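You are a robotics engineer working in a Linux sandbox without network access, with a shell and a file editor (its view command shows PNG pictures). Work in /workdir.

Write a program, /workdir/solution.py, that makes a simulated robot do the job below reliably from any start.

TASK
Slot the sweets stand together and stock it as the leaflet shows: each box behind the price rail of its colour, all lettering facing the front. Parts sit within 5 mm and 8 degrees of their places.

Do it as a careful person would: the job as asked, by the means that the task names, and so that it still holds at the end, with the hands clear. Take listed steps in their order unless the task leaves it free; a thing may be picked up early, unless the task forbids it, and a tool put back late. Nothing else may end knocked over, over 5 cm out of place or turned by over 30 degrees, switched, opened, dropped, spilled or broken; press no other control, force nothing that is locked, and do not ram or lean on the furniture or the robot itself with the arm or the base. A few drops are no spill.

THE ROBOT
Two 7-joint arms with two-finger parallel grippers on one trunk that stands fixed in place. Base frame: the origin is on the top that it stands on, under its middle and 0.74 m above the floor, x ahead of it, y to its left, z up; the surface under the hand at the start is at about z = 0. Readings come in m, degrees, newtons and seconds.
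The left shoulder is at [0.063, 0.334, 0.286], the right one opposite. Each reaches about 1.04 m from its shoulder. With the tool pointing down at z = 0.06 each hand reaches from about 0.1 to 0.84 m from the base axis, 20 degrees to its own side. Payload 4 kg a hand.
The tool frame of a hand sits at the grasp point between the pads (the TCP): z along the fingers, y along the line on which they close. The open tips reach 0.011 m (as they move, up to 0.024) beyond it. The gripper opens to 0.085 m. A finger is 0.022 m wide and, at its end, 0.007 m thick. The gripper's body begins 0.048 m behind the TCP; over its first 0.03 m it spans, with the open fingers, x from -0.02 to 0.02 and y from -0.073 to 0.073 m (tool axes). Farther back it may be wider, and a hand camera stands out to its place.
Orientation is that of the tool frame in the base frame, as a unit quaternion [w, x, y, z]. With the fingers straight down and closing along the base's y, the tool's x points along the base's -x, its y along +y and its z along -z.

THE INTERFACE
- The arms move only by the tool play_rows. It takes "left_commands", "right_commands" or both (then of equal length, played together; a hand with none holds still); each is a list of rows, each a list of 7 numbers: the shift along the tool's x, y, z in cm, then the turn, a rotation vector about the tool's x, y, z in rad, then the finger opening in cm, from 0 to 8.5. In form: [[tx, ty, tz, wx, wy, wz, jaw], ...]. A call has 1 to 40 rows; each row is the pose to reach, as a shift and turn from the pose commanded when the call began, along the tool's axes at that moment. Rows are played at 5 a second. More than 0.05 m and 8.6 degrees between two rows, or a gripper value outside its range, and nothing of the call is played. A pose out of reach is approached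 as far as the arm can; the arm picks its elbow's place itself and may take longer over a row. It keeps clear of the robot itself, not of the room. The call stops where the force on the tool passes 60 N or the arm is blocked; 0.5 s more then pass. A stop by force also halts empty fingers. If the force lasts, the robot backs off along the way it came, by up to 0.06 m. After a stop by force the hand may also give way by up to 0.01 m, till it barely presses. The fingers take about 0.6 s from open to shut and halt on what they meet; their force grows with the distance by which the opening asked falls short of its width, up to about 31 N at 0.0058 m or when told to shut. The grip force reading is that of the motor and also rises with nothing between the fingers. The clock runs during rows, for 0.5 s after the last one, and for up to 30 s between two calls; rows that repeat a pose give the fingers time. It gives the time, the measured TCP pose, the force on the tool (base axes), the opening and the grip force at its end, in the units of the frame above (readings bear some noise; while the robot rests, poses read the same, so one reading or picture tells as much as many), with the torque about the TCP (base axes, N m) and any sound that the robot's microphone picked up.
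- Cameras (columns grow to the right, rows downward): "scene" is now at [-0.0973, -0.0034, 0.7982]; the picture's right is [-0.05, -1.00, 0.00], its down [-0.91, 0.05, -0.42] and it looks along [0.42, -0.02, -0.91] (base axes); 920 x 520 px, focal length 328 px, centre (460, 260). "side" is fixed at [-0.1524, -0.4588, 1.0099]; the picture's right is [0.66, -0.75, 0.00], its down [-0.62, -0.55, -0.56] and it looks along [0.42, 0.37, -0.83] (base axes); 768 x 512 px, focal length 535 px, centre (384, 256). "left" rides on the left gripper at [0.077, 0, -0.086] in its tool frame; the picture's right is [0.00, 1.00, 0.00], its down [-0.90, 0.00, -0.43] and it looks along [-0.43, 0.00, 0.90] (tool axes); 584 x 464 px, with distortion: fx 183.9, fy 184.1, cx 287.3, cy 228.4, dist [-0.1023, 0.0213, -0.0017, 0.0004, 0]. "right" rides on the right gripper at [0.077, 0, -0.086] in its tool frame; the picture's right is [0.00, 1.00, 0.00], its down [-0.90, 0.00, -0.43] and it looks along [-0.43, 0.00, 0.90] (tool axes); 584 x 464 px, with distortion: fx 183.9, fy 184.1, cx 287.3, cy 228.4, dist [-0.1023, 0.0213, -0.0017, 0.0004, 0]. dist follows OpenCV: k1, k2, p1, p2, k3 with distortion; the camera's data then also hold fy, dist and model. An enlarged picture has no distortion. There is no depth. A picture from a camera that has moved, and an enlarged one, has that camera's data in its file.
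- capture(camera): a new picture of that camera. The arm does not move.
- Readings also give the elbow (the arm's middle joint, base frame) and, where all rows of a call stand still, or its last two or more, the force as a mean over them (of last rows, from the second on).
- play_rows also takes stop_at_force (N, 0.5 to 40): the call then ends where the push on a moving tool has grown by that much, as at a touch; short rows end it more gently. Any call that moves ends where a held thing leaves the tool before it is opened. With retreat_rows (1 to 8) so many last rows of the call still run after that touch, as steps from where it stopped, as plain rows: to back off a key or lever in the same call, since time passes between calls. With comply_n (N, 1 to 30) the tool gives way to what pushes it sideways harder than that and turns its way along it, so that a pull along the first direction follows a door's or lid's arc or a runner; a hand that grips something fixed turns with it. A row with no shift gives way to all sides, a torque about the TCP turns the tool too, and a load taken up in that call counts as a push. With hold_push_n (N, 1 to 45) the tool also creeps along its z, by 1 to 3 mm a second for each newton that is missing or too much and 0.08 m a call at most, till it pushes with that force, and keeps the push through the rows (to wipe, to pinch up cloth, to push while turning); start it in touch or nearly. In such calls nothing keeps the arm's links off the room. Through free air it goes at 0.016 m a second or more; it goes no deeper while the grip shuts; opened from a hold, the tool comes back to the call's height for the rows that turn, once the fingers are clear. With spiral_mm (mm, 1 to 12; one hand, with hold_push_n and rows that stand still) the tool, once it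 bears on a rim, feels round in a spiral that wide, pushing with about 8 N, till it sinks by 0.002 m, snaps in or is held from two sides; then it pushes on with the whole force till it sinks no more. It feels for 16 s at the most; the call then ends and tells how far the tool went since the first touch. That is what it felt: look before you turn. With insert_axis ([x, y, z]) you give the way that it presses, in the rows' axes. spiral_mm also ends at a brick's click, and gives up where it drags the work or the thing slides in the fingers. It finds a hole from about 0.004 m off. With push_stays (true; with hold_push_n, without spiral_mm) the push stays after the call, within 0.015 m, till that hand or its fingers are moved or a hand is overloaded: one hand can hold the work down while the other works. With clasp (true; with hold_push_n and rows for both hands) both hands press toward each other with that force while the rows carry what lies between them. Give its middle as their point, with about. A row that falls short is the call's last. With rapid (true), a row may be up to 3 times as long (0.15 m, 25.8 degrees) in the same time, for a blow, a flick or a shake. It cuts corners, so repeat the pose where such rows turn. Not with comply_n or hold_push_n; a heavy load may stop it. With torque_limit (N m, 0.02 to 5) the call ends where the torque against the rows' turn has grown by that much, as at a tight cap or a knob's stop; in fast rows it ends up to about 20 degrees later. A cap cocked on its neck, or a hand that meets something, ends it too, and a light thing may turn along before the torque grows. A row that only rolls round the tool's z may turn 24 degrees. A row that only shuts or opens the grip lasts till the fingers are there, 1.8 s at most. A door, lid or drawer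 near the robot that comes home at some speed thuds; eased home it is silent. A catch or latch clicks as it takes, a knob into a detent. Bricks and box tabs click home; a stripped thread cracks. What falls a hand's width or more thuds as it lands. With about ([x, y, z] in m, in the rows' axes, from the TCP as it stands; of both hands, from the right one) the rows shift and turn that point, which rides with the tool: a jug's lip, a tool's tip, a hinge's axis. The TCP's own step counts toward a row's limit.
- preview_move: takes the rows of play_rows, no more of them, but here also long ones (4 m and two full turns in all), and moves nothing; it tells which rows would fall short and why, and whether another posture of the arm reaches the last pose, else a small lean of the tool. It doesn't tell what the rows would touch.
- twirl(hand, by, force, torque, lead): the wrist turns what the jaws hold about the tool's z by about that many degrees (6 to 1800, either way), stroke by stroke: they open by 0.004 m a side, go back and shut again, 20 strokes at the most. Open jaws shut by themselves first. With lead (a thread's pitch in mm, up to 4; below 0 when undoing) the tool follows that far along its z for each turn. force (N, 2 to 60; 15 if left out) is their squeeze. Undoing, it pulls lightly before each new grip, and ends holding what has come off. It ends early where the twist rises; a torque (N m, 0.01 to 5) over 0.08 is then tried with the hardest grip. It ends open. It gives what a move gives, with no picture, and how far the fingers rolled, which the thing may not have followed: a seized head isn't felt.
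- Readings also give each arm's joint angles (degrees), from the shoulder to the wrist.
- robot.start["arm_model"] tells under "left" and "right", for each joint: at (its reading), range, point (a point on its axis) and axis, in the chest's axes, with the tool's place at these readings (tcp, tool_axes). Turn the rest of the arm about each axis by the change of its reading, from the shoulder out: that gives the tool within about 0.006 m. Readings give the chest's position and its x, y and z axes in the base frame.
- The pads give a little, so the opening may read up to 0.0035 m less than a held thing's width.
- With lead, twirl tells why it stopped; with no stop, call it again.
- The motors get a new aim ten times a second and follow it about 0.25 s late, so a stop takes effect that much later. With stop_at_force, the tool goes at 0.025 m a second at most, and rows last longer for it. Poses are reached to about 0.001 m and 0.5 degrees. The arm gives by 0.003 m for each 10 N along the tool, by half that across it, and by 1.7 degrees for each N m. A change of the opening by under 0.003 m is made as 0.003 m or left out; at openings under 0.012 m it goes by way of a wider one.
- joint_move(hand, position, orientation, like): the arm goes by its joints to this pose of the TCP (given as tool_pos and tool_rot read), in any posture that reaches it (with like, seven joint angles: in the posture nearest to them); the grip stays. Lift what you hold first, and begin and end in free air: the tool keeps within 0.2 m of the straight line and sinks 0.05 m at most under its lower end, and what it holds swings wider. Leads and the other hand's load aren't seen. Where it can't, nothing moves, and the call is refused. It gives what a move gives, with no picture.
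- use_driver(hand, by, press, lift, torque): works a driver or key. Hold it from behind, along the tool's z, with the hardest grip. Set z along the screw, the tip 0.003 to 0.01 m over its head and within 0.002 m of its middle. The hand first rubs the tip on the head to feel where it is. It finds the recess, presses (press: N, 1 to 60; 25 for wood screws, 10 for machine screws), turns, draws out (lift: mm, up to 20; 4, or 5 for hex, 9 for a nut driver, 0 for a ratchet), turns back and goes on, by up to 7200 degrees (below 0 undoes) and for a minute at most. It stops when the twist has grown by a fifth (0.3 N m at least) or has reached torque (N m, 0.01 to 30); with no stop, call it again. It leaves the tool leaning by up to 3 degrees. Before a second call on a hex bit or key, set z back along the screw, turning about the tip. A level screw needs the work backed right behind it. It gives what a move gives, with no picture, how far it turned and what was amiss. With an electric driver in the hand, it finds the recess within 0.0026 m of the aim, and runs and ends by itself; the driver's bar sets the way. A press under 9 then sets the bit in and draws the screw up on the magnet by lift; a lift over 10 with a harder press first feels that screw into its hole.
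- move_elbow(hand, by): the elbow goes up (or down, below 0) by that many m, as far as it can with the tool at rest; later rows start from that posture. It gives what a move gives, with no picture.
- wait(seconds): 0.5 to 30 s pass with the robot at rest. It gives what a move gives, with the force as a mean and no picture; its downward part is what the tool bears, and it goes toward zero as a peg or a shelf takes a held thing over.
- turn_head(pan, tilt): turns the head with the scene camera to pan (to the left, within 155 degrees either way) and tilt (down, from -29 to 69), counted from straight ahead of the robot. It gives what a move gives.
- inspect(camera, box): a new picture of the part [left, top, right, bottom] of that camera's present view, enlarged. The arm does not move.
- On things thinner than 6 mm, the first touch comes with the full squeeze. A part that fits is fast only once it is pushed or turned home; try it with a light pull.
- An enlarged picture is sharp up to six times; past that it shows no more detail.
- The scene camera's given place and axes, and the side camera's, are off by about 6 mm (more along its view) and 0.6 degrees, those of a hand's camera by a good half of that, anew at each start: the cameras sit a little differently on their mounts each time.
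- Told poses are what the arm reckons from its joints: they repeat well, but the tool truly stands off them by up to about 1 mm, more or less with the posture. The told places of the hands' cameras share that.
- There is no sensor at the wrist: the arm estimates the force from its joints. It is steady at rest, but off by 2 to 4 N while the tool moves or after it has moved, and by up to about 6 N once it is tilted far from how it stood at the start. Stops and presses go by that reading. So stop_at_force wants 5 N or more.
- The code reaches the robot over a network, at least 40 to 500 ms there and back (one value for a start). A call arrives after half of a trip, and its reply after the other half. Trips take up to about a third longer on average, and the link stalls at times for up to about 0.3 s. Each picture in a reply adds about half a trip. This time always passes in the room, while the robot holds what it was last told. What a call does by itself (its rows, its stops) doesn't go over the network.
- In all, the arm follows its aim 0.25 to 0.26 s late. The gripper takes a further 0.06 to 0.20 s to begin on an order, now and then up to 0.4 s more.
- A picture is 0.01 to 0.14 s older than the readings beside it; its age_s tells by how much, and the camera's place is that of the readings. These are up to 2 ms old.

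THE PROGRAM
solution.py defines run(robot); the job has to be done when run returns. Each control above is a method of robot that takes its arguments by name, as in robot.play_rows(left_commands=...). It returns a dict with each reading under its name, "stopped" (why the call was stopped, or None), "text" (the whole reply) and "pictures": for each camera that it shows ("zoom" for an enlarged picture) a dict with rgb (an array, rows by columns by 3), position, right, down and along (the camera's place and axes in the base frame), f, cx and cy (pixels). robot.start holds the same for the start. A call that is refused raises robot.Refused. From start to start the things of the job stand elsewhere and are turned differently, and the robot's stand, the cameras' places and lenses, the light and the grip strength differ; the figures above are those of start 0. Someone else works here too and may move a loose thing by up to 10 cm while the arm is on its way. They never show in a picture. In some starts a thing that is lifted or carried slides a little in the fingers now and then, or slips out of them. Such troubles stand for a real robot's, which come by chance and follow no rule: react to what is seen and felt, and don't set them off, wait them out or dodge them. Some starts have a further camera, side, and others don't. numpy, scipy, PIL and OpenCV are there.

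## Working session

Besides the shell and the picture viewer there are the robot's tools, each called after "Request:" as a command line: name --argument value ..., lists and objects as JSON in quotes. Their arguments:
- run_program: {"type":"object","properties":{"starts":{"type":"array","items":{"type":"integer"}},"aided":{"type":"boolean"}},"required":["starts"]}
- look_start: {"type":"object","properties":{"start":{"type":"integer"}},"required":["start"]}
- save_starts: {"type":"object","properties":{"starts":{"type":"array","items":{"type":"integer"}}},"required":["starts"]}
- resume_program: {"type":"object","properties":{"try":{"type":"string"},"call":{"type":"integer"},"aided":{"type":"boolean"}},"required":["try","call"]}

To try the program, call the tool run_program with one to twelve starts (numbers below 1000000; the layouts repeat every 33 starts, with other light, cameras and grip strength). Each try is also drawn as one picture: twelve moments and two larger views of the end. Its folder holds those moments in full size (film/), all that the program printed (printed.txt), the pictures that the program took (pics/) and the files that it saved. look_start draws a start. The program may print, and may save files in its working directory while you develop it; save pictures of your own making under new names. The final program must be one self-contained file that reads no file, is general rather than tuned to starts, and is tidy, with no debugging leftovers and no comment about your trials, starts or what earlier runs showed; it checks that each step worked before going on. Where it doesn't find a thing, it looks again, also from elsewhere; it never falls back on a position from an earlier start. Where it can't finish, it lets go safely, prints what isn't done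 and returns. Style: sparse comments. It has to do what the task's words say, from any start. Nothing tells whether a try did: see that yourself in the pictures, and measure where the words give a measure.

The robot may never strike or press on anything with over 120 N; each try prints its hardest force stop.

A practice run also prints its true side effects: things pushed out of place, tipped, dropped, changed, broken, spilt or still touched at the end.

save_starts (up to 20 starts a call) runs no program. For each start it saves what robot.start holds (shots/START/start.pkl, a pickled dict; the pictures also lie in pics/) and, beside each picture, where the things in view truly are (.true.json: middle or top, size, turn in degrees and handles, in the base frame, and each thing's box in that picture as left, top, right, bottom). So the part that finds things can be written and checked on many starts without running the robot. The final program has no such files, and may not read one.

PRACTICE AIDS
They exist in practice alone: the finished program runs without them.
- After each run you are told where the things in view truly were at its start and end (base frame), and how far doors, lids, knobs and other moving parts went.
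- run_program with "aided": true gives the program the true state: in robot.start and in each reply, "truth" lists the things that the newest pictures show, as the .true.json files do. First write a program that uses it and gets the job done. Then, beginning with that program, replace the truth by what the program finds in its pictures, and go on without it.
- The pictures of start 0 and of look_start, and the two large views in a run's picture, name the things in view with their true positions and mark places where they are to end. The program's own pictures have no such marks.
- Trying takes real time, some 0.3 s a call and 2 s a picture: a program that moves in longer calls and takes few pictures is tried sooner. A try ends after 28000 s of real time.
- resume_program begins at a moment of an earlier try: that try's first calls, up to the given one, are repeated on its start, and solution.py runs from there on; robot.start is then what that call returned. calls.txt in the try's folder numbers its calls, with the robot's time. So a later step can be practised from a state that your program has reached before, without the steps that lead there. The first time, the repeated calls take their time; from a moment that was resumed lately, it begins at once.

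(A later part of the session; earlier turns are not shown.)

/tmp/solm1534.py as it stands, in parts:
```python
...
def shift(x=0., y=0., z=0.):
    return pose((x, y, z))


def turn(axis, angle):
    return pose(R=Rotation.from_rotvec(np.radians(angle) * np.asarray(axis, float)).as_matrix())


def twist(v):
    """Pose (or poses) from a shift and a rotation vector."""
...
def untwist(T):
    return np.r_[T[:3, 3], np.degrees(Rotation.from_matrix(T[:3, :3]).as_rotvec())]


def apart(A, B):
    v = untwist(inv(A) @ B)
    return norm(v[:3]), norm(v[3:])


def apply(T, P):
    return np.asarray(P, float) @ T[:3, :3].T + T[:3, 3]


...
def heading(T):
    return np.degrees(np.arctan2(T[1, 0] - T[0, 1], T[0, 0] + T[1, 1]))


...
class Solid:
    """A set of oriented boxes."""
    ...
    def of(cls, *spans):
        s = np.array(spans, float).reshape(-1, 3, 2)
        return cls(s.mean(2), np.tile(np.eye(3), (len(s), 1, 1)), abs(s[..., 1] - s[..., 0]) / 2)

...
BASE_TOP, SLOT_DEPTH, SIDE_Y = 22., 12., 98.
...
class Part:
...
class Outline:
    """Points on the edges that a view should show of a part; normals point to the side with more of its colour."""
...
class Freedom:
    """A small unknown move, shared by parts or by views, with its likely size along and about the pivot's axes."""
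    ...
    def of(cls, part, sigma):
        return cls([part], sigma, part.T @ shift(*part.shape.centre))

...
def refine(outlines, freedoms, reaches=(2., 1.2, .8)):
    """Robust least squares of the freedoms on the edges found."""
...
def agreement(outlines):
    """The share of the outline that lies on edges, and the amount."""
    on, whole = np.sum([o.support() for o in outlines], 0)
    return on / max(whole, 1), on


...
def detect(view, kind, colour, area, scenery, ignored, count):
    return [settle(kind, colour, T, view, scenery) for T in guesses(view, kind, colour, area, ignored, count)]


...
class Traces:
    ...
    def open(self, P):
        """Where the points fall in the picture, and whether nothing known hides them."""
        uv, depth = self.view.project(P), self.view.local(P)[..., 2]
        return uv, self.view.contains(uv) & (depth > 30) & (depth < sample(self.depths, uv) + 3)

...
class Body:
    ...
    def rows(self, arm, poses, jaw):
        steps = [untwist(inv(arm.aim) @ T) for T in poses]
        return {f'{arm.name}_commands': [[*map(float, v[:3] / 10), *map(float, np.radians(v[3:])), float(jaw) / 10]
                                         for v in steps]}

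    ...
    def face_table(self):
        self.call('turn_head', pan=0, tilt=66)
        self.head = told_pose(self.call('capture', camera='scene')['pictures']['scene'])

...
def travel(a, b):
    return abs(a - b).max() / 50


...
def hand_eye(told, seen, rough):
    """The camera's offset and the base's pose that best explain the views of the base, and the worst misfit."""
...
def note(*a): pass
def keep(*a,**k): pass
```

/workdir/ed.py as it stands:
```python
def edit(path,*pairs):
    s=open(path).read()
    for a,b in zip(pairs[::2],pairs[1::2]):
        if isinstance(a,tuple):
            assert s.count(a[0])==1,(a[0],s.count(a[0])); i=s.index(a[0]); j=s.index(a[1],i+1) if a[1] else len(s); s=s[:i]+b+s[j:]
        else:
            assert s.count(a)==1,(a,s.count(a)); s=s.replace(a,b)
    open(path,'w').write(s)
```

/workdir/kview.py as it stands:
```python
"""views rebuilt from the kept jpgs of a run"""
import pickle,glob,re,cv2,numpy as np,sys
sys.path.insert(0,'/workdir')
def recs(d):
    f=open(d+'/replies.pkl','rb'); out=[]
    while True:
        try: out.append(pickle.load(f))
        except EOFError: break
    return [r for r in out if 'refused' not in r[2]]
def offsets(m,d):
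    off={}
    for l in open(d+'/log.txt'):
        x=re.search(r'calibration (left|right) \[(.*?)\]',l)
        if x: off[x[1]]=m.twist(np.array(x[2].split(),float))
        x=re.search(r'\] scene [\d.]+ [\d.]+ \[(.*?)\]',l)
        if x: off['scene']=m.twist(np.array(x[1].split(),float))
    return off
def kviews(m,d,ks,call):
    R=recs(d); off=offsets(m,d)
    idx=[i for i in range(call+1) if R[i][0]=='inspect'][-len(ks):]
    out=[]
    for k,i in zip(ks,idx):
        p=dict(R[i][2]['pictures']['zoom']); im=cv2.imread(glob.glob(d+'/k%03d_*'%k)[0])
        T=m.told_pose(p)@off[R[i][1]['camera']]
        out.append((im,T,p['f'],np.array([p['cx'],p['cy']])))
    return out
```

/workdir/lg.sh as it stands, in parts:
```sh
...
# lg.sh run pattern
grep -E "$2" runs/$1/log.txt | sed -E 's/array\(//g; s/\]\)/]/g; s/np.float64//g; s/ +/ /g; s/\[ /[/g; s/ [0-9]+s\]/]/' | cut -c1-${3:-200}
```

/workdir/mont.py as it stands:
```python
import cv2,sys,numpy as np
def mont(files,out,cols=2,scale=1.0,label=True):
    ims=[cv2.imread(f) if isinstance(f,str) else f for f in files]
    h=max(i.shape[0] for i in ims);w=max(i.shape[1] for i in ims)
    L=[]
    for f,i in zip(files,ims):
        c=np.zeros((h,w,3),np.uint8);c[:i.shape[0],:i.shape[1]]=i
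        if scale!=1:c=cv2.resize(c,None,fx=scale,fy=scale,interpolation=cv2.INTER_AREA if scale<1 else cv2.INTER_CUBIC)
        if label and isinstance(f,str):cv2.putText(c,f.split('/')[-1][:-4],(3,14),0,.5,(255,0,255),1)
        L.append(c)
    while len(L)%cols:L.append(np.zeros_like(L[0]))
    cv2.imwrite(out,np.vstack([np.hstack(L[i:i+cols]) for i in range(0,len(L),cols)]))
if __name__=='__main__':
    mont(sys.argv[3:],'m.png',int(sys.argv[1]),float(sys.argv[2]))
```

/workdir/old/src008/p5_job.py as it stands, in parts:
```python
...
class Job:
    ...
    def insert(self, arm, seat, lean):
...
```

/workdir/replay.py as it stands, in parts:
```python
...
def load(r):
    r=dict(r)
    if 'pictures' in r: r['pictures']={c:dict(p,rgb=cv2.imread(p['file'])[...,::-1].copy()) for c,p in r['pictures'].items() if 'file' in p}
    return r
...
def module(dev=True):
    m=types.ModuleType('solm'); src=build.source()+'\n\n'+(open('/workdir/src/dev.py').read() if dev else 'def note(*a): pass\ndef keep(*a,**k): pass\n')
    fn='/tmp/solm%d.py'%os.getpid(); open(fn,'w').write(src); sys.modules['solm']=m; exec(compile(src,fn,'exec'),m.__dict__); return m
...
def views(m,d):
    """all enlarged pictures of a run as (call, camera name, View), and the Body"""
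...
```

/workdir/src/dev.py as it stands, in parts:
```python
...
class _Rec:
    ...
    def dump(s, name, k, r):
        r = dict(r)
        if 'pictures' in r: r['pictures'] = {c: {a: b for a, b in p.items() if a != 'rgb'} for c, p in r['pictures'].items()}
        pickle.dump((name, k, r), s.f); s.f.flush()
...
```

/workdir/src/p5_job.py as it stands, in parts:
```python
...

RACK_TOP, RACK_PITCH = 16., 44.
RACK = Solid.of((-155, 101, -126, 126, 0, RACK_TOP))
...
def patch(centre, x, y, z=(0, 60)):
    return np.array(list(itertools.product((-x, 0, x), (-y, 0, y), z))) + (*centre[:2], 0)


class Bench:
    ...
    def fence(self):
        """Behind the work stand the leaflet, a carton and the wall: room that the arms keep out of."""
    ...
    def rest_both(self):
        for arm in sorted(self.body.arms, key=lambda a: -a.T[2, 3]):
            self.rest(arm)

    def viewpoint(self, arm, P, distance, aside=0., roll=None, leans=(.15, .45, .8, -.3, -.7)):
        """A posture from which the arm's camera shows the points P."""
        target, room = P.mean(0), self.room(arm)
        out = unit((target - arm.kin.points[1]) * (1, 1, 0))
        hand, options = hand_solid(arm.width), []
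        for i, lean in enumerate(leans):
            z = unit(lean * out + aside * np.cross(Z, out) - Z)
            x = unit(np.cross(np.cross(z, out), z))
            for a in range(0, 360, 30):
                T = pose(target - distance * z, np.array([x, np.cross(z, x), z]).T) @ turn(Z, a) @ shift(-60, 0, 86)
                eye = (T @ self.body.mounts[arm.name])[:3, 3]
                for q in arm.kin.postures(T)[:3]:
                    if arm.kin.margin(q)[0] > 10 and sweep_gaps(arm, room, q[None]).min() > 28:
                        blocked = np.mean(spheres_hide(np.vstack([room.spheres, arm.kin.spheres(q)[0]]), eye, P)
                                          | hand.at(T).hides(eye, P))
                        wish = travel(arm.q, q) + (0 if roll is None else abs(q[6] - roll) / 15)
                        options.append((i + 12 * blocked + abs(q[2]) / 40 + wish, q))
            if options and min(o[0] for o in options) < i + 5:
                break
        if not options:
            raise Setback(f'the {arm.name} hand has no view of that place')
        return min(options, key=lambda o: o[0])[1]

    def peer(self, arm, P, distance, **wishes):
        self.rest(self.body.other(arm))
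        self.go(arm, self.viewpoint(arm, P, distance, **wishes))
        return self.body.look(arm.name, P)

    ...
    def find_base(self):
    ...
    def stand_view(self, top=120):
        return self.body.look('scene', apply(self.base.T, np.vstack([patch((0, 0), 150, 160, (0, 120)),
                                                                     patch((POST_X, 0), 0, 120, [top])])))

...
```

View /workdir/m.png

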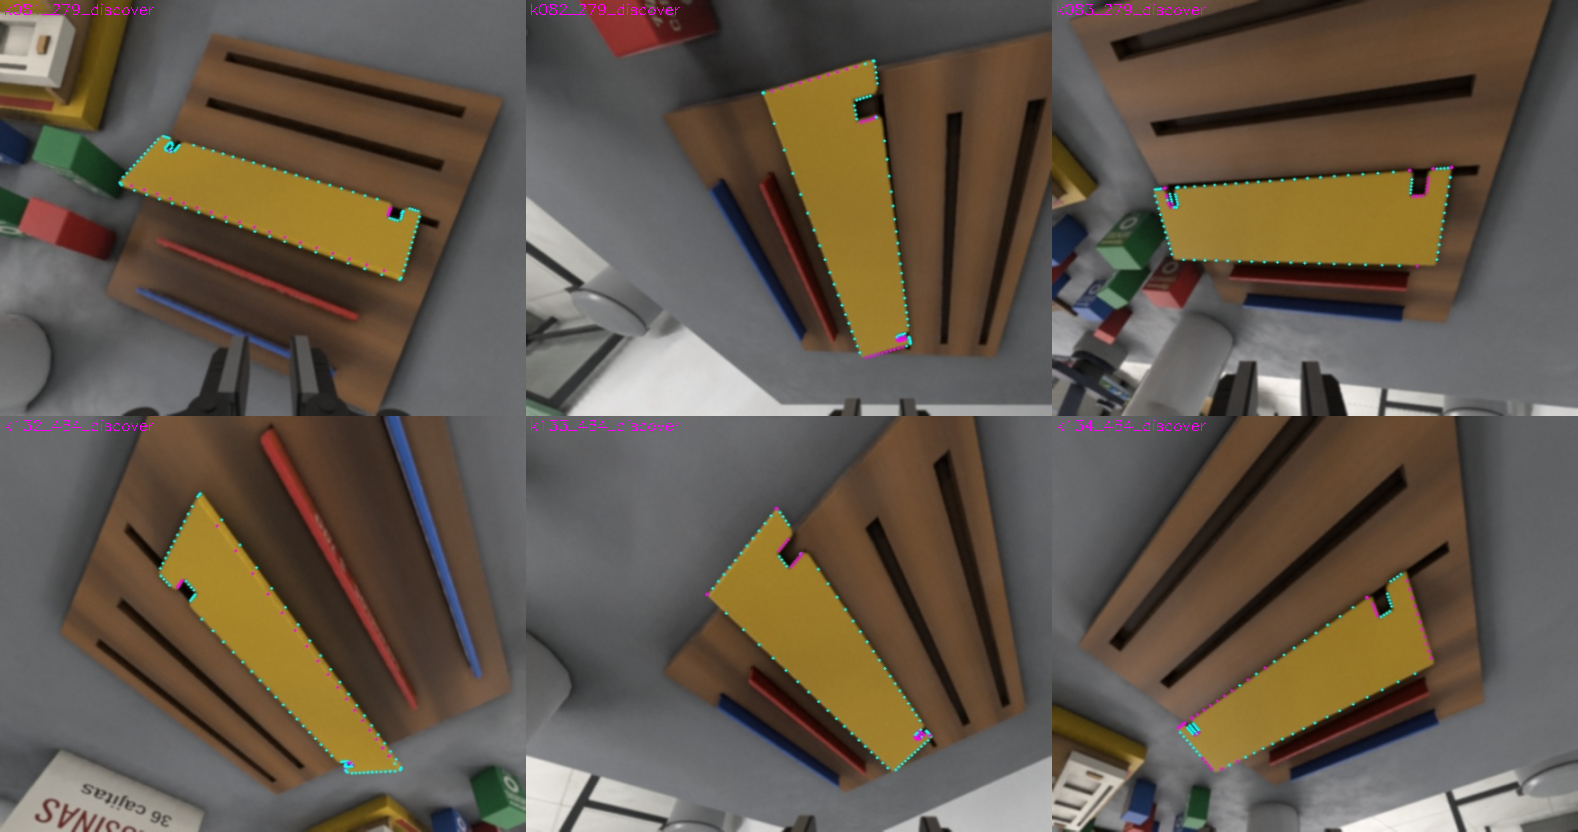

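```bash
cd /workdir && cp -r src old/src013 && cat > /tmp/e.py <<'EOF'
from ed import edit
edit('src/p5_job.py', "RACK_TOP, RACK_PITCH = 16., 44.", "RACK_TOP, RACK_PITCH = 18., 44.",
 "aside=0., roll=None, leans", "aside=0., unlike=(), leans",
 "wish = travel(arm.q, q) + (0 if roll is None else abs(q[6] - roll) / 15)",
 "wish = travel(arm.q, q) - min([apart(T, other)[1] - 100 for other in unlike], default=0) / 12")
EOF
PYTHONPATH=/workdir python3 /tmp/e.py; cat > /tmp/col.py <<'EOF'


def _survey(self):
    body = self.body
    self.rest_both()
    body.face_table()
    self.base = self.find_base()
    self.fence()
    rough = self.base.T
    for arm in body.arms:
        poses = []
        for wishes in ({'aside': .5}, {'leans': (.7, .45, .15)}, {'aside': -.5}, {'leans': (-.5, -.3, .15)}, {'aside': .6, 'leans': (.6, .3)}, {'aside': -.6, 'leans': (.6, .3)}, {}, {}):
            with suppress(Setback):
                view = self.peer(arm, apply(rough, patch((0, 0), 135, 145, (0, BASE_TOP))), 310, unlike=poses[-3:], **wishes)
                poses.append(arm.T)
                note('view', arm.name, wishes, np.round(arm.q), np.round(untwist(arm.T)))
    self.rest_both()
    self.stand_view()
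    raise KeyboardInterrupt
Job.survey = _survey
EOF
python3 build.py dev /tmp/col.py; sed -n 1,40p fake.py | head -5; cat build.py
```

```text
"""Offline stand-in for the robot (no dynamics): python3 fake.py start [event ...]
events: drop:N[:lie] slide:N move:N base:N  (N = number of the pick), upto:K (seats), from:K (first K seats already filled), seed:S"""
import sys,os,pickle,shutil,itertools,time
import numpy as np,cv2
sys.path.insert(0,'/workdir')
import sys,re,glob
def source(dev=True):
    s='\n\n'.join(open(f).read() for f in sorted(glob.glob('/workdir/src/p*.py')))
    if not dev: s=''.join(l for l in s.splitlines(True) if not l.rstrip().endswith('#D'))
    return s
if __name__=='__main__':
    mode=sys.argv[1] if len(sys.argv)>1 else 'dev'
    if mode=='final': open('/workdir/solution.py','w').write(source(False))
    else:
        open('/workdir/sol.py','w').write(source()+'\n\ndef note(*a): pass\ndef keep(*a,**k): pass\n')
        if mode!='lib': open('/workdir/solution.py','w').write(source()+'\n\n'+open('/workdir/src/dev.py').read()+(open(sys.argv[2]).read() if len(sys.argv)>2 else ''))
```

Request:
run_program --starts '[67,70,36,46]'

```text
start 67: the program ran to its end; ended at 113 s after 43 calls; force stops 0; side effects: none; picture: runs/014_start67/film.png
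truly, at the start (base frame, m): stepped side middle [0.368, -0.53, 0.106], turned -86.0 degrees; stepped side middle [0.412, -0.527, 0.106], turned -86.0 degrees; white shelf middle [0.093, 0.171, 0.013], turned -18.0 degrees; red price rail middle [0.236, -0.539, 0.023], turned -86.0 degrees; toffee box middle [0.194, -0.159, 0.028], turned -93.0 degrees; toffee box middle [0.081, -0.207, 0.028], turned -51.0 degrees; toffee box middle [0.189, 0.0, 0.028], turned -102.0 degrees; white shelf middle [0.28, 0.115, 0.018], turned -90.0 degrees; green price rail middle [0.28, -0.536, 0.023], turned -86.0 degrees; mint box middle [0.177, -0.337, 0.028], turned -73.0 degrees; mint box middle [0.122, -0.06, 0.028], turned -100.0 degrees; mint box middle [0.147, -0.273, 0.028], turned 66.0 degrees; white shelf middle [0.37, 0.115, 0.018], turned -90.0 degrees; blue price rail middle [0.193, -0.542, 0.023], turned -86.0 degrees; gum box middle [0.21, -0.071, 0.028], turned -96.0 degrees; gum box middle [0.141, -0.178, 0.028], turned -96.0 degrees
truly, at the end (base frame, m): stepped side middle [0.368, -0.53, 0.106], turned -86.0 degrees; stepped side middle [0.412, -0.527, 0.106], turned -86.0 degrees; white shelf middle [0.093, 0.171, 0.013], turned -18.0 degrees; red price rail middle [0.236, -0.539, 0.023], turned -86.0 degrees; toffee box middle [0.194, -0.159, 0.028], turned -93.0 degrees; toffee box middle [0.081, -0.207, 0.028], turned -51.0 degrees; toffee box middle [0.189, 0.0, 0.028], turned -102.0 degrees; white shelf middle [0.28, 0.115, 0.018], turned -90.0 degrees; green price rail middle [0.28, -0.536, 0.023], turned -86.0 degrees; mint box middle [0.177, -0.337, 0.028], turned -73.0 degrees; mint box middle [0.122, -0.06, 0.028], turned -100.0 degrees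; mint box middle [0.147, -0.273, 0.028], turned 66.0 degrees; white shelf middle [0.37, 0.115, 0.018], turned -90.0 degrees; blue price rail middle [0.193, -0.542, 0.023], turned -86.0 degrees; gum box middle [0.21, -0.071, 0.028], turned -96.0 degrees; gum box middle [0.141, -0.178, 0.028], turned -96.0 degrees
Traceback (most recent call last):
  File "solution.py", line 2503, in run
    try: _run(_Rec(robot))
         ~~~~^^^^^^^^^^^^^
  File "solution.py", line 2458, in run
    trouble = job.work()
  File "solution.py", line 2430, in work
    self.survey()
    ~~~~~~~~~~~^^
  File "solution.py", line 2525, in _survey
    raise KeyboardInterrupt
KeyboardInterrupt

sim 113 s, real 358 s, cpu 4

start 70: the program ran to its end; ended at 134 s after 43 calls; force stops 0; side effects: none; picture: runs/014_start70/film.png
truly, at the start (base frame, m): stepped side middle [0.422, -0.174, 0.106], turned -79.0 degrees; stepped side middle [0.465, -0.166, 0.106], turned -79.0 degrees; white shelf middle [0.149, 0.502, 0.009], turned -177.0 degrees; red price rail middle [0.292, -0.198, 0.023], turned -79.0 degrees; toffee box middle [0.267, 0.188, 0.028], turned -98.0 degrees; toffee box middle [0.16, 0.005, 0.028], turned -81.0 degrees; toffee box middle [0.234, 0.333, 0.028], turned 82.0 degrees; white shelf middle [0.334, 0.495, 0.018], turned -91.0 degrees; green price rail middle [0.335, -0.19, 0.023], turned -79.0 degrees; mint box middle [0.266, 0.039, 0.028], turned -98.0 degrees; mint box middle [0.179, 0.242, 0.028], turned -79.0 degrees; mint box middle [0.186, 0.091, 0.028], turned -52.0 degrees; white shelf middle [0.445, 0.458, 0.018], turned -110.0 degrees; blue price rail middle [0.249, -0.206, 0.023], turned -79.0 degrees; gum box middle [0.284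, 0.336, 0.028], turned -96.0 degrees; gum box middle [0.161, 0.168, 0.028], turned -89.0 degrees
truly, at the end (base frame, m): stepped side middle [0.422, -0.174, 0.106], turned -79.0 degrees; stepped side middle [0.465, -0.166, 0.106], turned -79.0 degrees; white shelf middle [0.149, 0.502, 0.009], turned -177.0 degrees; red price rail middle [0.292, -0.198, 0.023], turned -79.0 degrees; toffee box middle [0.267, 0.188, 0.028], turned -98.0 degrees; toffee box middle [0.16, 0.005, 0.028], turned -81.0 degrees; toffee box middle [0.234, 0.333, 0.028], turned 82.0 degrees; white shelf middle [0.334, 0.495, 0.018], turned -91.0 degrees; green price rail middle [0.335, -0.19, 0.023], turned -79.0 degrees; mint box middle [0.266, 0.039, 0.028], turned -98.0 degrees; mint box middle [0.179, 0.242, 0.028], turned -79.0 degrees; mint box middle [0.186, 0.091, 0.028], turned -52.0 degrees; white shelf middle [0.445, 0.458, 0.018], turned -110.0 degrees; blue price rail middle [0.249, -0.206, 0.023], turned -79.0 degrees; gum box middle [0.284, 0.336, 0.028], turned -96.0 degrees; gum box middle [0.161, 0.168, 0.028], turned -89.0 degrees
Traceback (most recent call last):
  File "solution.py", line 2503, in run
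    try: _run(_Rec(robot))
         ~~~~^^^^^^^^^^^^^
  File "solution.py", line 2458, in run
    trouble = job.work()
  File "solution.py", line 2430, in work
    self.survey()
    ~~~~~~~~~~~^^
  File "solution.py", line 2525, in _survey
    raise KeyboardInterrupt
KeyboardInterrupt

sim 134 s, real 421 s, cpu 4

start 36: the program ran to its end; ended at 119 s after 45 calls; force stops 0; side effects: none; picture: runs/014_start36/film.png
truly, at the start (base frame, m): stepped side middle [0.408, -0.561, 0.106], turned -68.0 degrees; stepped side middle [0.449, -0.545, 0.106], turned -68.0 degrees; white shelf middle [0.177, 0.052, 0.013], turned -64.0 degrees; red price rail middle [0.285, -0.61, 0.023], turned -68.0 degrees; toffee box middle [0.26, -0.204, 0.028], turned -93.0 degrees; toffee box middle [0.181, -0.383, 0.028], turned -82.0 degrees; toffee box middle [0.121, -0.155, 0.028], turned -109.0 degrees; white shelf middle [0.321, 0.043, 0.018], turned -84.0 degrees; green price rail middle [0.326, -0.593, 0.023], turned -68.0 degrees; mint box middle [0.266, -0.368, 0.028], turned -102.0 degrees; mint box middle [0.177, -0.099, 0.028], turned -96.0 degrees; mint box middle [0.172, -0.289, 0.028], turned -109.0 degrees; white shelf middle [0.416, 0.087, 0.018], turned -67.0 degrees; blue price rail middle [0.244, -0.626, 0.023], turned -68.0 degrees; gum box middle [0.249, -0.138, 0.028], turned -82.0 degrees; gum box middle [0.18, -0.18, 0.028], turned 166.0 degrees
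truly, at the end (base frame, m): stepped side middle [0.408, -0.561, 0.106], turned -68.0 degrees; stepped side middle [0.449, -0.545, 0.106], turned -68.0 degrees; white shelf middle [0.177, 0.052, 0.013], turned -64.0 degrees; red price rail middle [0.285, -0.61, 0.023], turned -68.0 degrees; toffee box middle [0.26, -0.204, 0.028], turned -93.0 degrees; toffee box middle [0.181, -0.383, 0.028], turned -82.0 degrees; toffee box middle [0.121, -0.155, 0.028], turned -109.0 degrees; white shelf middle [0.321, 0.043, 0.018], turned -84.0 degrees; green price rail middle [0.326, -0.593, 0.023], turned -68.0 degrees; mint box middle [0.266, -0.368, 0.028], turned -102.0 degrees; mint box middle [0.177, -0.099, 0.028], turned -96.0 degrees; mint box middle [0.172, -0.289, 0.028], turned -109.0 degrees; white shelf middle [0.416, 0.087, 0.018], turned -67.0 degrees; blue price rail middle [0.244, -0.626, 0.023], turned -68.0 degrees; gum box middle [0.249, -0.138, 0.028], turned -82.0 degrees; gum box middle [0.18, -0.18, 0.028], turned 166.0 degrees
Traceback (most recent call last):
  File "solution.py", line 2503, in run
    try: _run(_Rec(robot))
         ~~~~^^^^^^^^^^^^^
  File "solution.py", line 2458, in run
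    trouble = job.work()
  File "solution.py", line 2430, in work
    self.survey()
    ~~~~~~~~~~~^^
  File "solution.py", line 2525, in _survey
    raise KeyboardInterrupt
KeyboardInterrupt

sim 119 s, real 378 s, cpu 4

start 46: the program ran to its end; ended at 116 s after 46 calls; force stops 0; side effects: none; picture: runs/014_start46/film.png
truly, at the start (base frame, m): stepped side middle [0.384, -0.363, 0.106], turned -87.0 degrees; stepped side middle [0.428, -0.36, 0.106], turned -87.0 degrees; white shelf middle [0.113, 0.19, 0.014], turned 156.0 degrees; red price rail middle [0.252, -0.37, 0.023], turned -87.0 degrees; toffee box middle [0.206, -0.056, 0.028], turned -95.0 degrees; toffee box middle [0.133, -0.254, 0.028], turned -111.0 degrees; toffee box middle [0.107, 0.068, 0.028], turned -82.0 degrees; white shelf middle [0.291, 0.25, 0.018], turned 85.0 degrees; green price rail middle [0.296, -0.367, 0.023], turned -87.0 degrees; mint box middle [0.194, -0.193, 0.028], turned -92.0 degrees; mint box middle [0.273, 0.102, 0.028], turned -94.0 degrees; mint box middle [0.135, -0.171, 0.028], turned -109.0 degrees; white shelf middle [0.448, 0.225, 0.006], turned -88.0 degrees; blue price rail middle [0.208, -0.372, 0.023], turned -87.0 degrees; gum box middle [0.148, -0.017, 0.028], turned -78.0 degrees; gum box middle [0.142, -0.081, 0.028], turned -111.0 degrees
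truly, at the end (base frame, m): stepped side middle [0.384, -0.363, 0.106], turned -87.0 degrees; stepped side middle [0.428, -0.36, 0.106], turned -87.0 degrees; white shelf middle [0.113, 0.19, 0.014], turned 156.0 degrees; red price rail middle [0.252, -0.37, 0.023], turned -87.0 degrees; toffee box middle [0.206, -0.056, 0.028], turned -95.0 degrees; toffee box middle [0.133, -0.254, 0.028], turned -111.0 degrees; toffee box middle [0.107, 0.068, 0.028], turned -82.0 degrees; white shelf middle [0.291, 0.25, 0.018], turned 85.0 degrees; green price rail middle [0.296, -0.367, 0.023], turned -87.0 degrees; mint box middle [0.194, -0.193, 0.028], turned -92.0 degrees; mint box middle [0.273, 0.102, 0.028], turned -94.0 degrees; mint box middle [0.135, -0.171, 0.028], turned -109.0 degrees; white shelf middle [0.448, 0.225, 0.006], turned -88.0 degrees; blue price rail middle [0.208, -0.372, 0.023], turned -87.0 degrees; gum box middle [0.148, -0.017, 0.028], turned -78.0 degrees; gum box middle [0.142, -0.081, 0.028], turned -111.0 degrees
Traceback (most recent call last):
  File "solution.py", line 2503, in run
    try: _run(_Rec(robot))
         ~~~~^^^^^^^^^^^^^
  File "solution.py", line 2458, in run
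    trouble = job.work()
  File "solution.py", line 2430, in work
    self.survey()
    ~~~~~~~~~~~^^
  File "solution.py", line 2525, in _survey
    raise KeyboardInterrupt
KeyboardInterrupt

sim 116 s, real 372 s, cpu 4
```

```bash
cd /workdir && cat > t_cal.py <<'EOF'
import sys; sys.path.insert(0,'/workdir')
import replay,os,numpy as np,pickle,copy
np.set_printoptions(suppress=True,precision=2,linewidth=200)
os.chdir('/tmp'); m=replay.module(False)
TR={67:(367.6,-190),70:(417.6,160),36:(417.6,-240),46:(367.6,-90)}
out={}
for s,(x,y) in TR.items():
    V,body=replay.views(m,'/workdir/runs/014_start%d'%s)
    for name in m.HANDS:
        vs=[v for n,c,v in V if c==name]; rows=[]
        for v in vs:
            b,share,amount=m.detect(v,'base','yellow',(x-250,x+250,y-250,y+250),m.Solid.of(),None,1)[0]
            v.cache={};v.gradients={}
            rows.append((v,b.T,share,amount))
        out[s,name]=rows
        told=[r[0].told for r in rows]; seen=[np.linalg.inv(r[0].T)@r[1] for r in rows]
        print(s,name,np.array([r[2] for r in rows]),'tilt',np.round([np.degrees(np.arccos(-t[2,2])) for t in told]),'roll',np.round([m.heading(t@m.turn(m.X,180)) for t in told]))
        for sub in ([0,1,2],[0,1,2,3],[4,5,6,7],range(len(rows))):
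            o,T,mis=m.hand_eye([told[i] for i in sub],[seen[i] for i in sub],rows[0][1])
            print('   ',len(sub),m.untwist(o),m.untwist(T)[[0,1,5]]-(x,y,0),round(mis,1))
pickle.dump(out,open('/tmp/calviews.pkl','wb'))
EOF
python3 t_cal.py
```

```text
67 left [0.82 0.78 0.59 0.94 0.8  0.65 0.82 0.94] tilt [53. 30. 59. 19. 66. 44. 31. 18.] roll [  87.  -97.  -26. -179.   84. -121.  -31. -179.]
    3 [-1.94 -0.74 -2.45 -0.3   0.15 -0.38] [ 0.41 -0.64 -0.04] 0.6
    4 [-1.83 -0.54 -2.4  -0.26  0.13 -0.4 ] [ 0.41 -0.6  -0.03] 1.1
    4 [-1.6  -0.39 -2.4  -0.25  0.1  -0.37] [ 0.26 -0.49 -0.06] 1.0
    8 [-1.72 -0.46 -2.43 -0.25  0.12 -0.39] [ 0.33 -0.54 -0.04] 1.1
67 right [0.33 0.84 0.79 0.74 0.46 0.77 0.92 0.95] tilt [52. 48. 31. 45. 65. 66. 19. 22.] roll [172.  83. -69.   1. 170.  62. -93.  -6.]
    3 [-72.31 -35.67  -2.8   -6.18  11.87   3.26] [ -2.75  -1.57 -27.58] 704.2
    4 [-67.18  10.73  15.74   1.84  13.64  -2.31] [ -1.8   -1.58 -13.35] 812.7
    4 [-1.47 -1.35  2.47 -0.09  0.4   0.18] [-1.44  0.38 -0.65] 2.5
    8 [-36.     8.54   8.26   1.41   8.31  -3.26] [-1.46 -1.21 -4.62] 969.6
70 left [0.86 0.85 0.62 0.4  0.78 0.69 0.93 0.9 ] tilt [53. 34. 20. 50. 66. 66. 22. 18.] roll [ 122.  -31. -147.  -82.  119.   11. -173.  -86.]
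    3 [-1.24 -1.36 -0.67  0.16  0.17 -0.04] [-0.65  0.24 -0.05] 2.1
    4 [-2.63  0.48 -0.35  0.45  0.56 -0.36] [-0.78  0.2   0.35] 7.2
    4 [-0.88 -1.72 -1.12  0.14  0.2   0.07] [-0.77  0.06 -0.17] 2.5
    8 [-1.79 -0.38 -1.16  0.28  0.4  -0.13] [-0.89  0.12  0.08] 9.7
70 right [0.59 0.65 0.82 0.84 0.49 0.85 0.96 0.85] tilt [31. 61. 53. 27. 31. 59. 27. 27.] roll [ -32.  144.   54. -124.  -37.  159.   52. -124.]
    3 [-1.34  3.11 -4.17 -0.02  0.21  0.32] [ 0.12  0.29 -0.24] 0.8
    4 [-1.82  2.9  -4.2  -0.03  0.31  0.27] [ 0.05  0.29 -0.13] 1.3
    4 [-1.26  3.21 -4.27  0.01  0.24  0.26] [ 0.04  0.23 -0.18] 1.0
    8 [-1.55  3.1  -4.3  -0.01  0.28  0.26] [ 0.03  0.25 -0.16] 1.3
36 left [0.81 0.79 0.72 0.94 0.79 0.67 0.94 0.94] tilt [53. 30. 59. 17. 62. 55. 33. 17.] roll [ 121.  -96.  -25. -149.  120.  -90.    0. -149.]
    3 [-0.87  2.96  4.6  -0.07  0.05  0.11] [0.48 0.03 0.07] 0.9
    4 [-0.82  3.09  4.78 -0.03  0.06  0.1 ] [0.56 0.02 0.09] 0.9
    4 [-0.45  3.24  4.83  0.01 -0.    0.08] [0.68 0.01 0.1 ] 1.3
    8 [-0.61  3.21  4.77 -0.01  0.02  0.09] [0.61 0.03 0.09] 1.1
36 right [0.38 0.93 0.79 0.6  0.6  0.75 0.93 0.9 ] tilt [53. 22. 49. 50. 66. 53. 33. 18.] roll [ 162.  -16.   81. -108.  159.  -17.   74. -103.]
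    3 [104.44 124.42 603.22 106.65 -70.99  -6.57] [ -6.35   6.47 134.3 ] 1351.9
    4 [ 95.9    2.44  13.34   0.11 -17.76   0.94] [ 1.87 -2.45 32.84] 1639.2
    4 [ 1.93 -0.51  0.8  -0.77  0.69  0.13] [-2.03  0.72 -0.06] 1.8
    8 [ 60.22   6.63   9.19   0.25 -13.46   6.56] [ 0.42 -1.29  9.23] 1942.2
46 left [0.83 0.72 0.68 0.65 0.81 0.57 0.78 0.94] tilt [53. 52. 27. 37. 66. 65. 18. 23.] roll [  93.  -30. -144.  154.   90.  -17. -114.  159.]
    3 [ 2.91  0.27 -2.66  0.21  0.15 -0.01] [ 1.55 -0.01  0.15] 1.5
    4 [ 2.89  0.38 -2.82  0.2   0.15  0.01] [1.45 0.05 0.14] 1.3
    4 [ 2.69  0.33 -2.45  0.17  0.11  0.12] [1.71 0.14 0.03] 1.3
    8 [ 2.81  0.14 -2.55  0.16  0.09  0.11] [1.61 0.07 0.03] 1.6
46 right [0.32 0.91 0.84 0.74 0.35 0.73 0.85 0.95] tilt [52. 43. 42. 41. 62. 58. 18. 34.] roll [-141.   65.  138.  -18. -142.   40.  -80.  130.]
    3 [ 84.75  15.67   6.5    4.35 -15.96  -3.46] [-5.04 -2.3  22.65] 696.2
    4 [ 52.     8.85  -3.42   2.24 -10.75   0.22] [-4.58 -0.26 15.84] 817.0
    4 [ -1.68  -0.01 -12.12   0.4    0.37  -0.16] [-1.37  1.22  0.75] 4.1
    8 [24.93  6.43 -8.92  1.54 -5.85  1.89] [-3.21  0.7   6.57] 971.9
```

```bash
cd /workdir && cat > /tmp/t.py <<'EOF'
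import sys; sys.path.insert(0,'/workdir')
import replay,os,numpy as np,pickle,cv2
os.makedirs('/tmp/o',exist_ok=True); os.chdir('/tmp/o'); os.system('rm -f /tmp/o/*'); m=replay.module(True)
out=pickle.load(open('/tmp/calviews.pkl','rb'))
for key,i in (((67,'right'),0),((67,'right'),4),((67,'left'),2),((70,'left'),3),((70,'right'),0),((36,'right'),3),((46,'right'),0),((46,'left'),5)):
    v,T,s,a=out[key][i]; m.keep('%s%s%d'%(*key,i),v,[m.Part('base','yellow',T)])
EOF
python3 /tmp/t.py; python3 mont.py 4 .8 /tmp/o/k*.jpg
```

```text
(no output)
```

View /workdir/m.png

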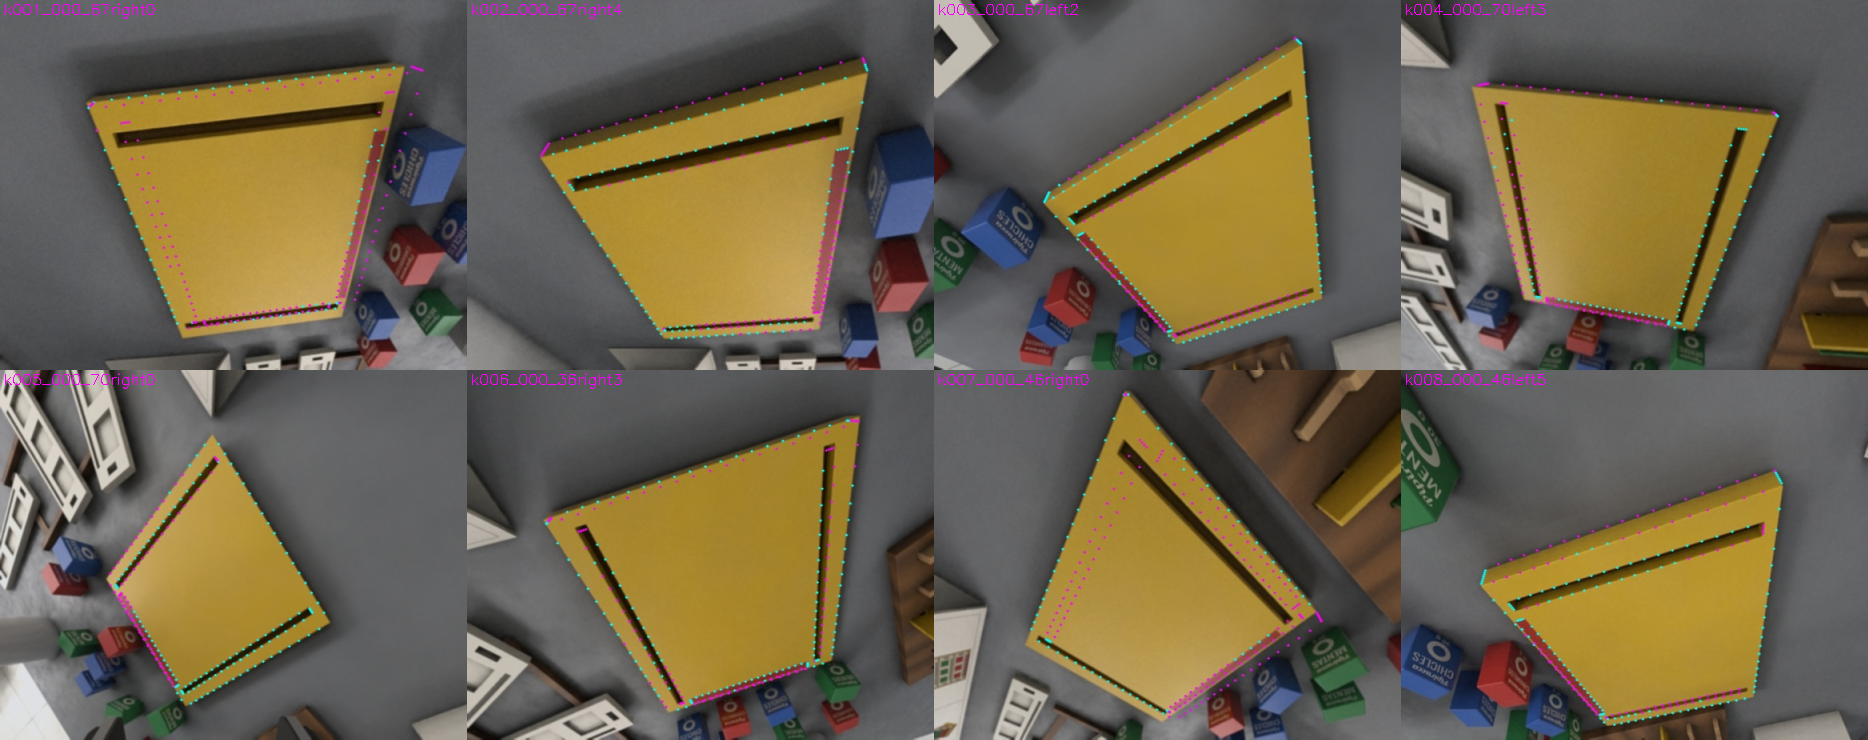

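```bash
cd /workdir && cat > /tmp/t.py <<'EOF'
import sys; sys.path.insert(0,'/workdir')
import replay,os,numpy as np,pickle,cv2,itertools
np.set_printoptions(suppress=True,precision=2,linewidth=200)
os.chdir('/tmp'); m=replay.module(False); inv=np.linalg.inv
out=pickle.load(open('/tmp/calviews.pkl','rb'))
TR={67:(367.6,-190),70:(417.6,160),36:(417.6,-240),46:(367.6,-90)}
def joint(views,o,T):
    base=m.Part('base','yellow',T)
    for v in views: v.T=v.told@o
    mount=m.Freedom(views,(4,4,4,.5,.5,.5)); lie=m.Freedom([base],(9,9,.5,.05,.05,2))
    each=[m.Freedom([v],(.4,.4,.4,.05,.05,.05),v.T@m.shift(z=100)) for v in views]
    for r in ((2.,1.4),(1.,.8)):
        m.refine([m.Outline(v,base,m.Solid.of()) for v in views],[mount,lie]+each,r)
    return o@m.twist(mount.v),base.T,[m.agreement([m.Outline(v,base,m.Solid.of())])[0] for v in views],np.array([e.v for e in each])
for (s,name),rows in out.items():
    good=[r for r in rows if r[2]>.55]
    told=[r[0].told for r in good]; seen=[inv(r[0].told)@r[1] for r in good]
    o,T,mis=m.hand_eye(told,seen,good[0][1])
    o2,T2,sh,ev=joint([r[0] for r in good],o,T)
    print(s,name,'HE',m.untwist(o),m.untwist(T)[[0,1,5]]-(*TR[s],0),round(mis,1))
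    print('       joint',m.untwist(o2),m.untwist(T2)[[0,1,5]]-(*TR[s],0),np.array(sh),abs(ev).max(0))
    res={3:[[],[]],4:[[],[]]}
    for n in res:
        subs=list(itertools.combinations(range(len(good)),n)); np.random.shuffle(subs)
        subs=[u for u in subs if min(m.apart(told[a],told[b])[1] for a,b in itertools.combinations(u,2))>55][:6]
        for u in subs:
            a,Ta,_=m.hand_eye([told[i] for i in u],[seen[i] for i in u],good[0][1])
            b,Tb,_,_=joint([good[i][0] for i in u],a,Ta)
            res[n][0].append(m.untwist(inv(o2)@a)); res[n][1].append(m.untwist(inv(o2)@b))
        if subs: print('      n',n,len(subs),'HE',abs(np.array(res[n][0])).max(0),'joint',abs(np.array(res[n][1])).max(0))
EOF
python3 /tmp/t.py
```

```text
67 left HE [-1.72 -0.46 -2.43 -0.25  0.12 -0.39] [ 0.33 -0.54 -0.04] 1.1
       joint [-1.75 -0.56 -2.51 -0.27  0.14 -0.41] [ 0.33 -0.52 -0.01] [0.83 0.78 0.59 0.94 0.8  0.65 0.83 0.94] [0.17 0.21 0.15 0.01 0.01 0.02]
      n 3 6 HE [0.39 0.39 0.32 0.06 0.07 0.09] joint [0.39 0.32 0.25 0.05 0.05 0.09]
      n 4 6 HE [0.15 0.17 0.17 0.03 0.05 0.06] joint [0.15 0.15 0.12 0.02 0.04 0.08]
67 right HE [-2.44 -1.42  2.59 -0.06  0.52 -0.09] [-1.72  0.5  -0.33] 4.5
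       joint [-2.42 -1.37  2.6  -0.05  0.52 -0.09] [-1.68  0.49 -0.32] [0.84 0.83 0.72 0.76 0.92 0.95] [1.56 0.83 0.89 0.07 0.07 0.09]
      n 3 6 HE [0.84 0.44 0.93 0.14 0.13 0.12] joint [1.24 0.55 1.07 0.18 0.17 0.12]
70 left HE [-0.78 -1.2  -1.65  0.12  0.13  0.11] [-0.95  0.27 -0.23] 2.6
       joint [-0.31 -1.17 -2.09  0.09  0.04  0.16] [-1.06  0.43 -0.31] [0.86 0.85 0.71 0.78 0.69 0.94 0.9 ] [0.58 0.59 0.32 0.05 0.05 0.02]
      n 3 6 HE [1.18 0.84 1.42 0.11 0.23 0.24] joint [0.85 1.19 1.07 0.06 0.23 0.21]
      n 4 6 HE [0.94 0.69 2.05 0.06 0.24 0.39] joint [1.01 0.69 1.98 0.07 0.26 0.41]
70 right HE [-1.64  2.95 -4.23 -0.02  0.29  0.26] [ 0.04  0.22 -0.15] 1.4
       joint [-1.84  2.92 -4.36 -0.04  0.32  0.27] [ 0.02  0.21 -0.13] [0.58 0.64 0.81 0.85 0.86 0.96 0.85] [0.2  0.25 0.24 0.02 0.02 0.02]
      n 3 6 HE [0.7  0.46 0.44 0.09 0.12 0.21] joint [0.53 0.49 0.44 0.08 0.13 0.26]
      n 4 6 HE [0.53 0.18 0.37 0.05 0.09 0.08] joint [0.18 0.16 0.31 0.04 0.06 0.08]
36 left HE [-0.61  3.21  4.77 -0.01  0.02  0.09] [0.61 0.03 0.09] 1.1
       joint [-0.5   3.11  4.67 -0.04  0.01  0.09] [0.6  0.03 0.09] [0.81 0.79 0.71 0.94 0.79 0.66 0.94 0.94] [0.12 0.24 0.32 0.01 0.02 0.03]
      n 3 6 HE [0.38 0.24 0.39 0.06 0.1  0.13] joint [0.36 0.22 0.4  0.06 0.12 0.17]
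      n 4 6 HE [0.39 0.16 0.23 0.05 0.07 0.07] joint [0.34 0.13 0.11 0.02 0.08 0.05]
36 right HE [ 1.72 -0.99  0.04 -0.93  0.79 -0.03] [-2.28  0.85  0.12] 7.0
       joint [ 2.05 -0.19  0.79 -0.78  0.7   0.08] [-1.89  0.74 -0.  ] [0.93 0.79 0.62 0.59 0.76 0.93 0.9 ] [0.42 0.33 0.51 0.04 0.03 0.02]
      n 3 6 HE [2.05 3.54 1.55 0.59 0.61 0.47] joint [2.48 2.42 1.15 0.36 0.69 0.48]
      n 4 6 HE [0.73 1.71 0.98 0.25 0.31 0.39] joint [0.47 0.3  0.52 0.07 0.17 0.2 ]
46 left HE [ 2.81  0.14 -2.55  0.16  0.09  0.11] [1.61 0.07 0.03] 1.6
       joint [ 2.8  -0.07 -2.49  0.14  0.09  0.11] [1.61 0.02 0.03] [0.83 0.74 0.68 0.66 0.81 0.57 0.79 0.95] [0.35 0.53 0.43 0.03 0.02 0.02]
      n 3 6 HE [0.16 0.53 0.48 0.06 0.12 0.22] joint [0.26 0.51 0.58 0.06 0.15 0.25]
      n 4 6 HE [0.18 0.49 0.39 0.06 0.07 0.1 ] joint [0.22 0.61 0.47 0.11 0.1  0.22]
46 right HE [ -1.33  -1.7  -11.18   0.23   0.19   0.12] [-1.09  0.77  0.39] 1.7
       joint [ -1.41  -1.71 -11.23   0.23   0.19   0.16] [-1.11  0.73  0.35] [0.92 0.84 0.74 0.71 0.85 0.95] [0.46 0.47 0.37 0.04 0.04 0.01]
      n 3 6 HE [0.72 0.47 0.32 0.06 0.27 0.42] joint [0.62 0.49 0.32 0.06 0.29 0.5 ]
      n 4 4 HE [0.39 0.39 0.3  0.04 0.12 0.15] joint [0.22 0.29 0.36 0.03 0.1  0.18]
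```

```bash
cd /workdir && grep -E "^\[3[0-9][0-9] " runs/013_start70/log.txt | sed -E 's/array\(//g; s/\]\)/]/g; s/np.float64//g; s/ +/ /g' | cut -c1-140 | grep -E "route|discover|prop|lost|stop|REFU" | tail -32; python3 - <<'EOF'
import kview,numpy as np
R=kview.recs('runs/013_start70')
r=[x for x in R if 'left_tool_pos' in x[2]][-1][2]
for h in ('left','right'): print(h,r[h+'_tool_pos'],r[h+'_joint angles'],r[h+'_elbow'])
EOF
```

```text
[314 1314s 3218s] prop leaflet [126.27 346.31 0.47 -0.12 22.56 0.36] 0.75 25
[314 1314s 3218s] discover side tan [505. 33. 260.] 0.0 0
[314 1314s 3221s] discover side tan [235. 779. 67.] 0.14 61
[314 1314s 3224s] discover side tan [263. 455. 8.] 0.02 5
[314 1314s 3227s] discover side tan [487. 712. 280.] 0.49 9
[314 1314s 3230s] discover side tan [258. 805. 46.] 0.13 51
[314 1314s 3233s] discover side tan [269. 828. 155.] 0.11 19
[314 1314s 3233s] keep 178 discover None
[314 1314s 3233s] keep 179 discover None
[314 1314s 3233s] keep 180 discover None
[314 1314s 3234s] discover side tan [505. 33. 260.] 0.0 0
[314 1314s 3237s] discover side tan [191. 766. 100.] 0.04 15
[314 1314s 3240s] discover side tan [151. 421. 4.] 0.0 0
[314 1314s 3243s] discover side tan [543. 639. 334.] 0.0 0
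[314 1314s 3246s] discover side tan [268. 822. 24.] 0.13 55
[314 1314s 3249s] discover side tan [239. 813. 40.] 0.13 58
[314 1314s 3249s] keep 181 discover None
[314 1314s 3249s] keep 182 discover None
[314 1314s 3249s] keep 183 discover None
[314 1314s 3249s] route left 0 2 0 [ 0. -25. 0. 70. 0. 105. -90.] joints
[317 1353s 3329s] route right 0 1 0 [ 12. 20. 0. 88. 0. 106. 128.] joints
[319 1356s 3339s] route right 0 2 0 [162. 7. 0. 97. 10. 106. 96.] joints
[322 1366s 3365s] prop carton [ 200.85 -360.09 0. 0. 0. 0.91] 0.25 16
[322 1366s 3365s] prop leaflet [115. 355. -0. 0. 25. -0.] 0.0 0
[322 1366s 3365s] discover side tan [505. 33. 260.] 0.0 0
[322 1366s 3365s] keep 184 discover None
[322 1366s 3365s] keep 185 discover None
[322 1366s 3365s] keep 186 discover None
[322 1366s 3366s] discover side tan [505. 33. 260.] 0.0 0
[322 1366s 3366s] keep 187 discover None
[322 1366s 3366s] keep 188 discover None
[322 1366s 3366s] keep 189 discover None
left [0.2595, 0.3292, 0.6213] [-0.5, -25.0, 0.1, 70.1, -0.3, 104.9, -89.9] [-0.1181, 0.3339, 0.6669]
right [-0.1133, -0.22, 0.363] [155.4, 7.0, -7.3, 97.3, 10.3, 106.2, 95.2] [0.0161, -0.304, 0.7039]
```

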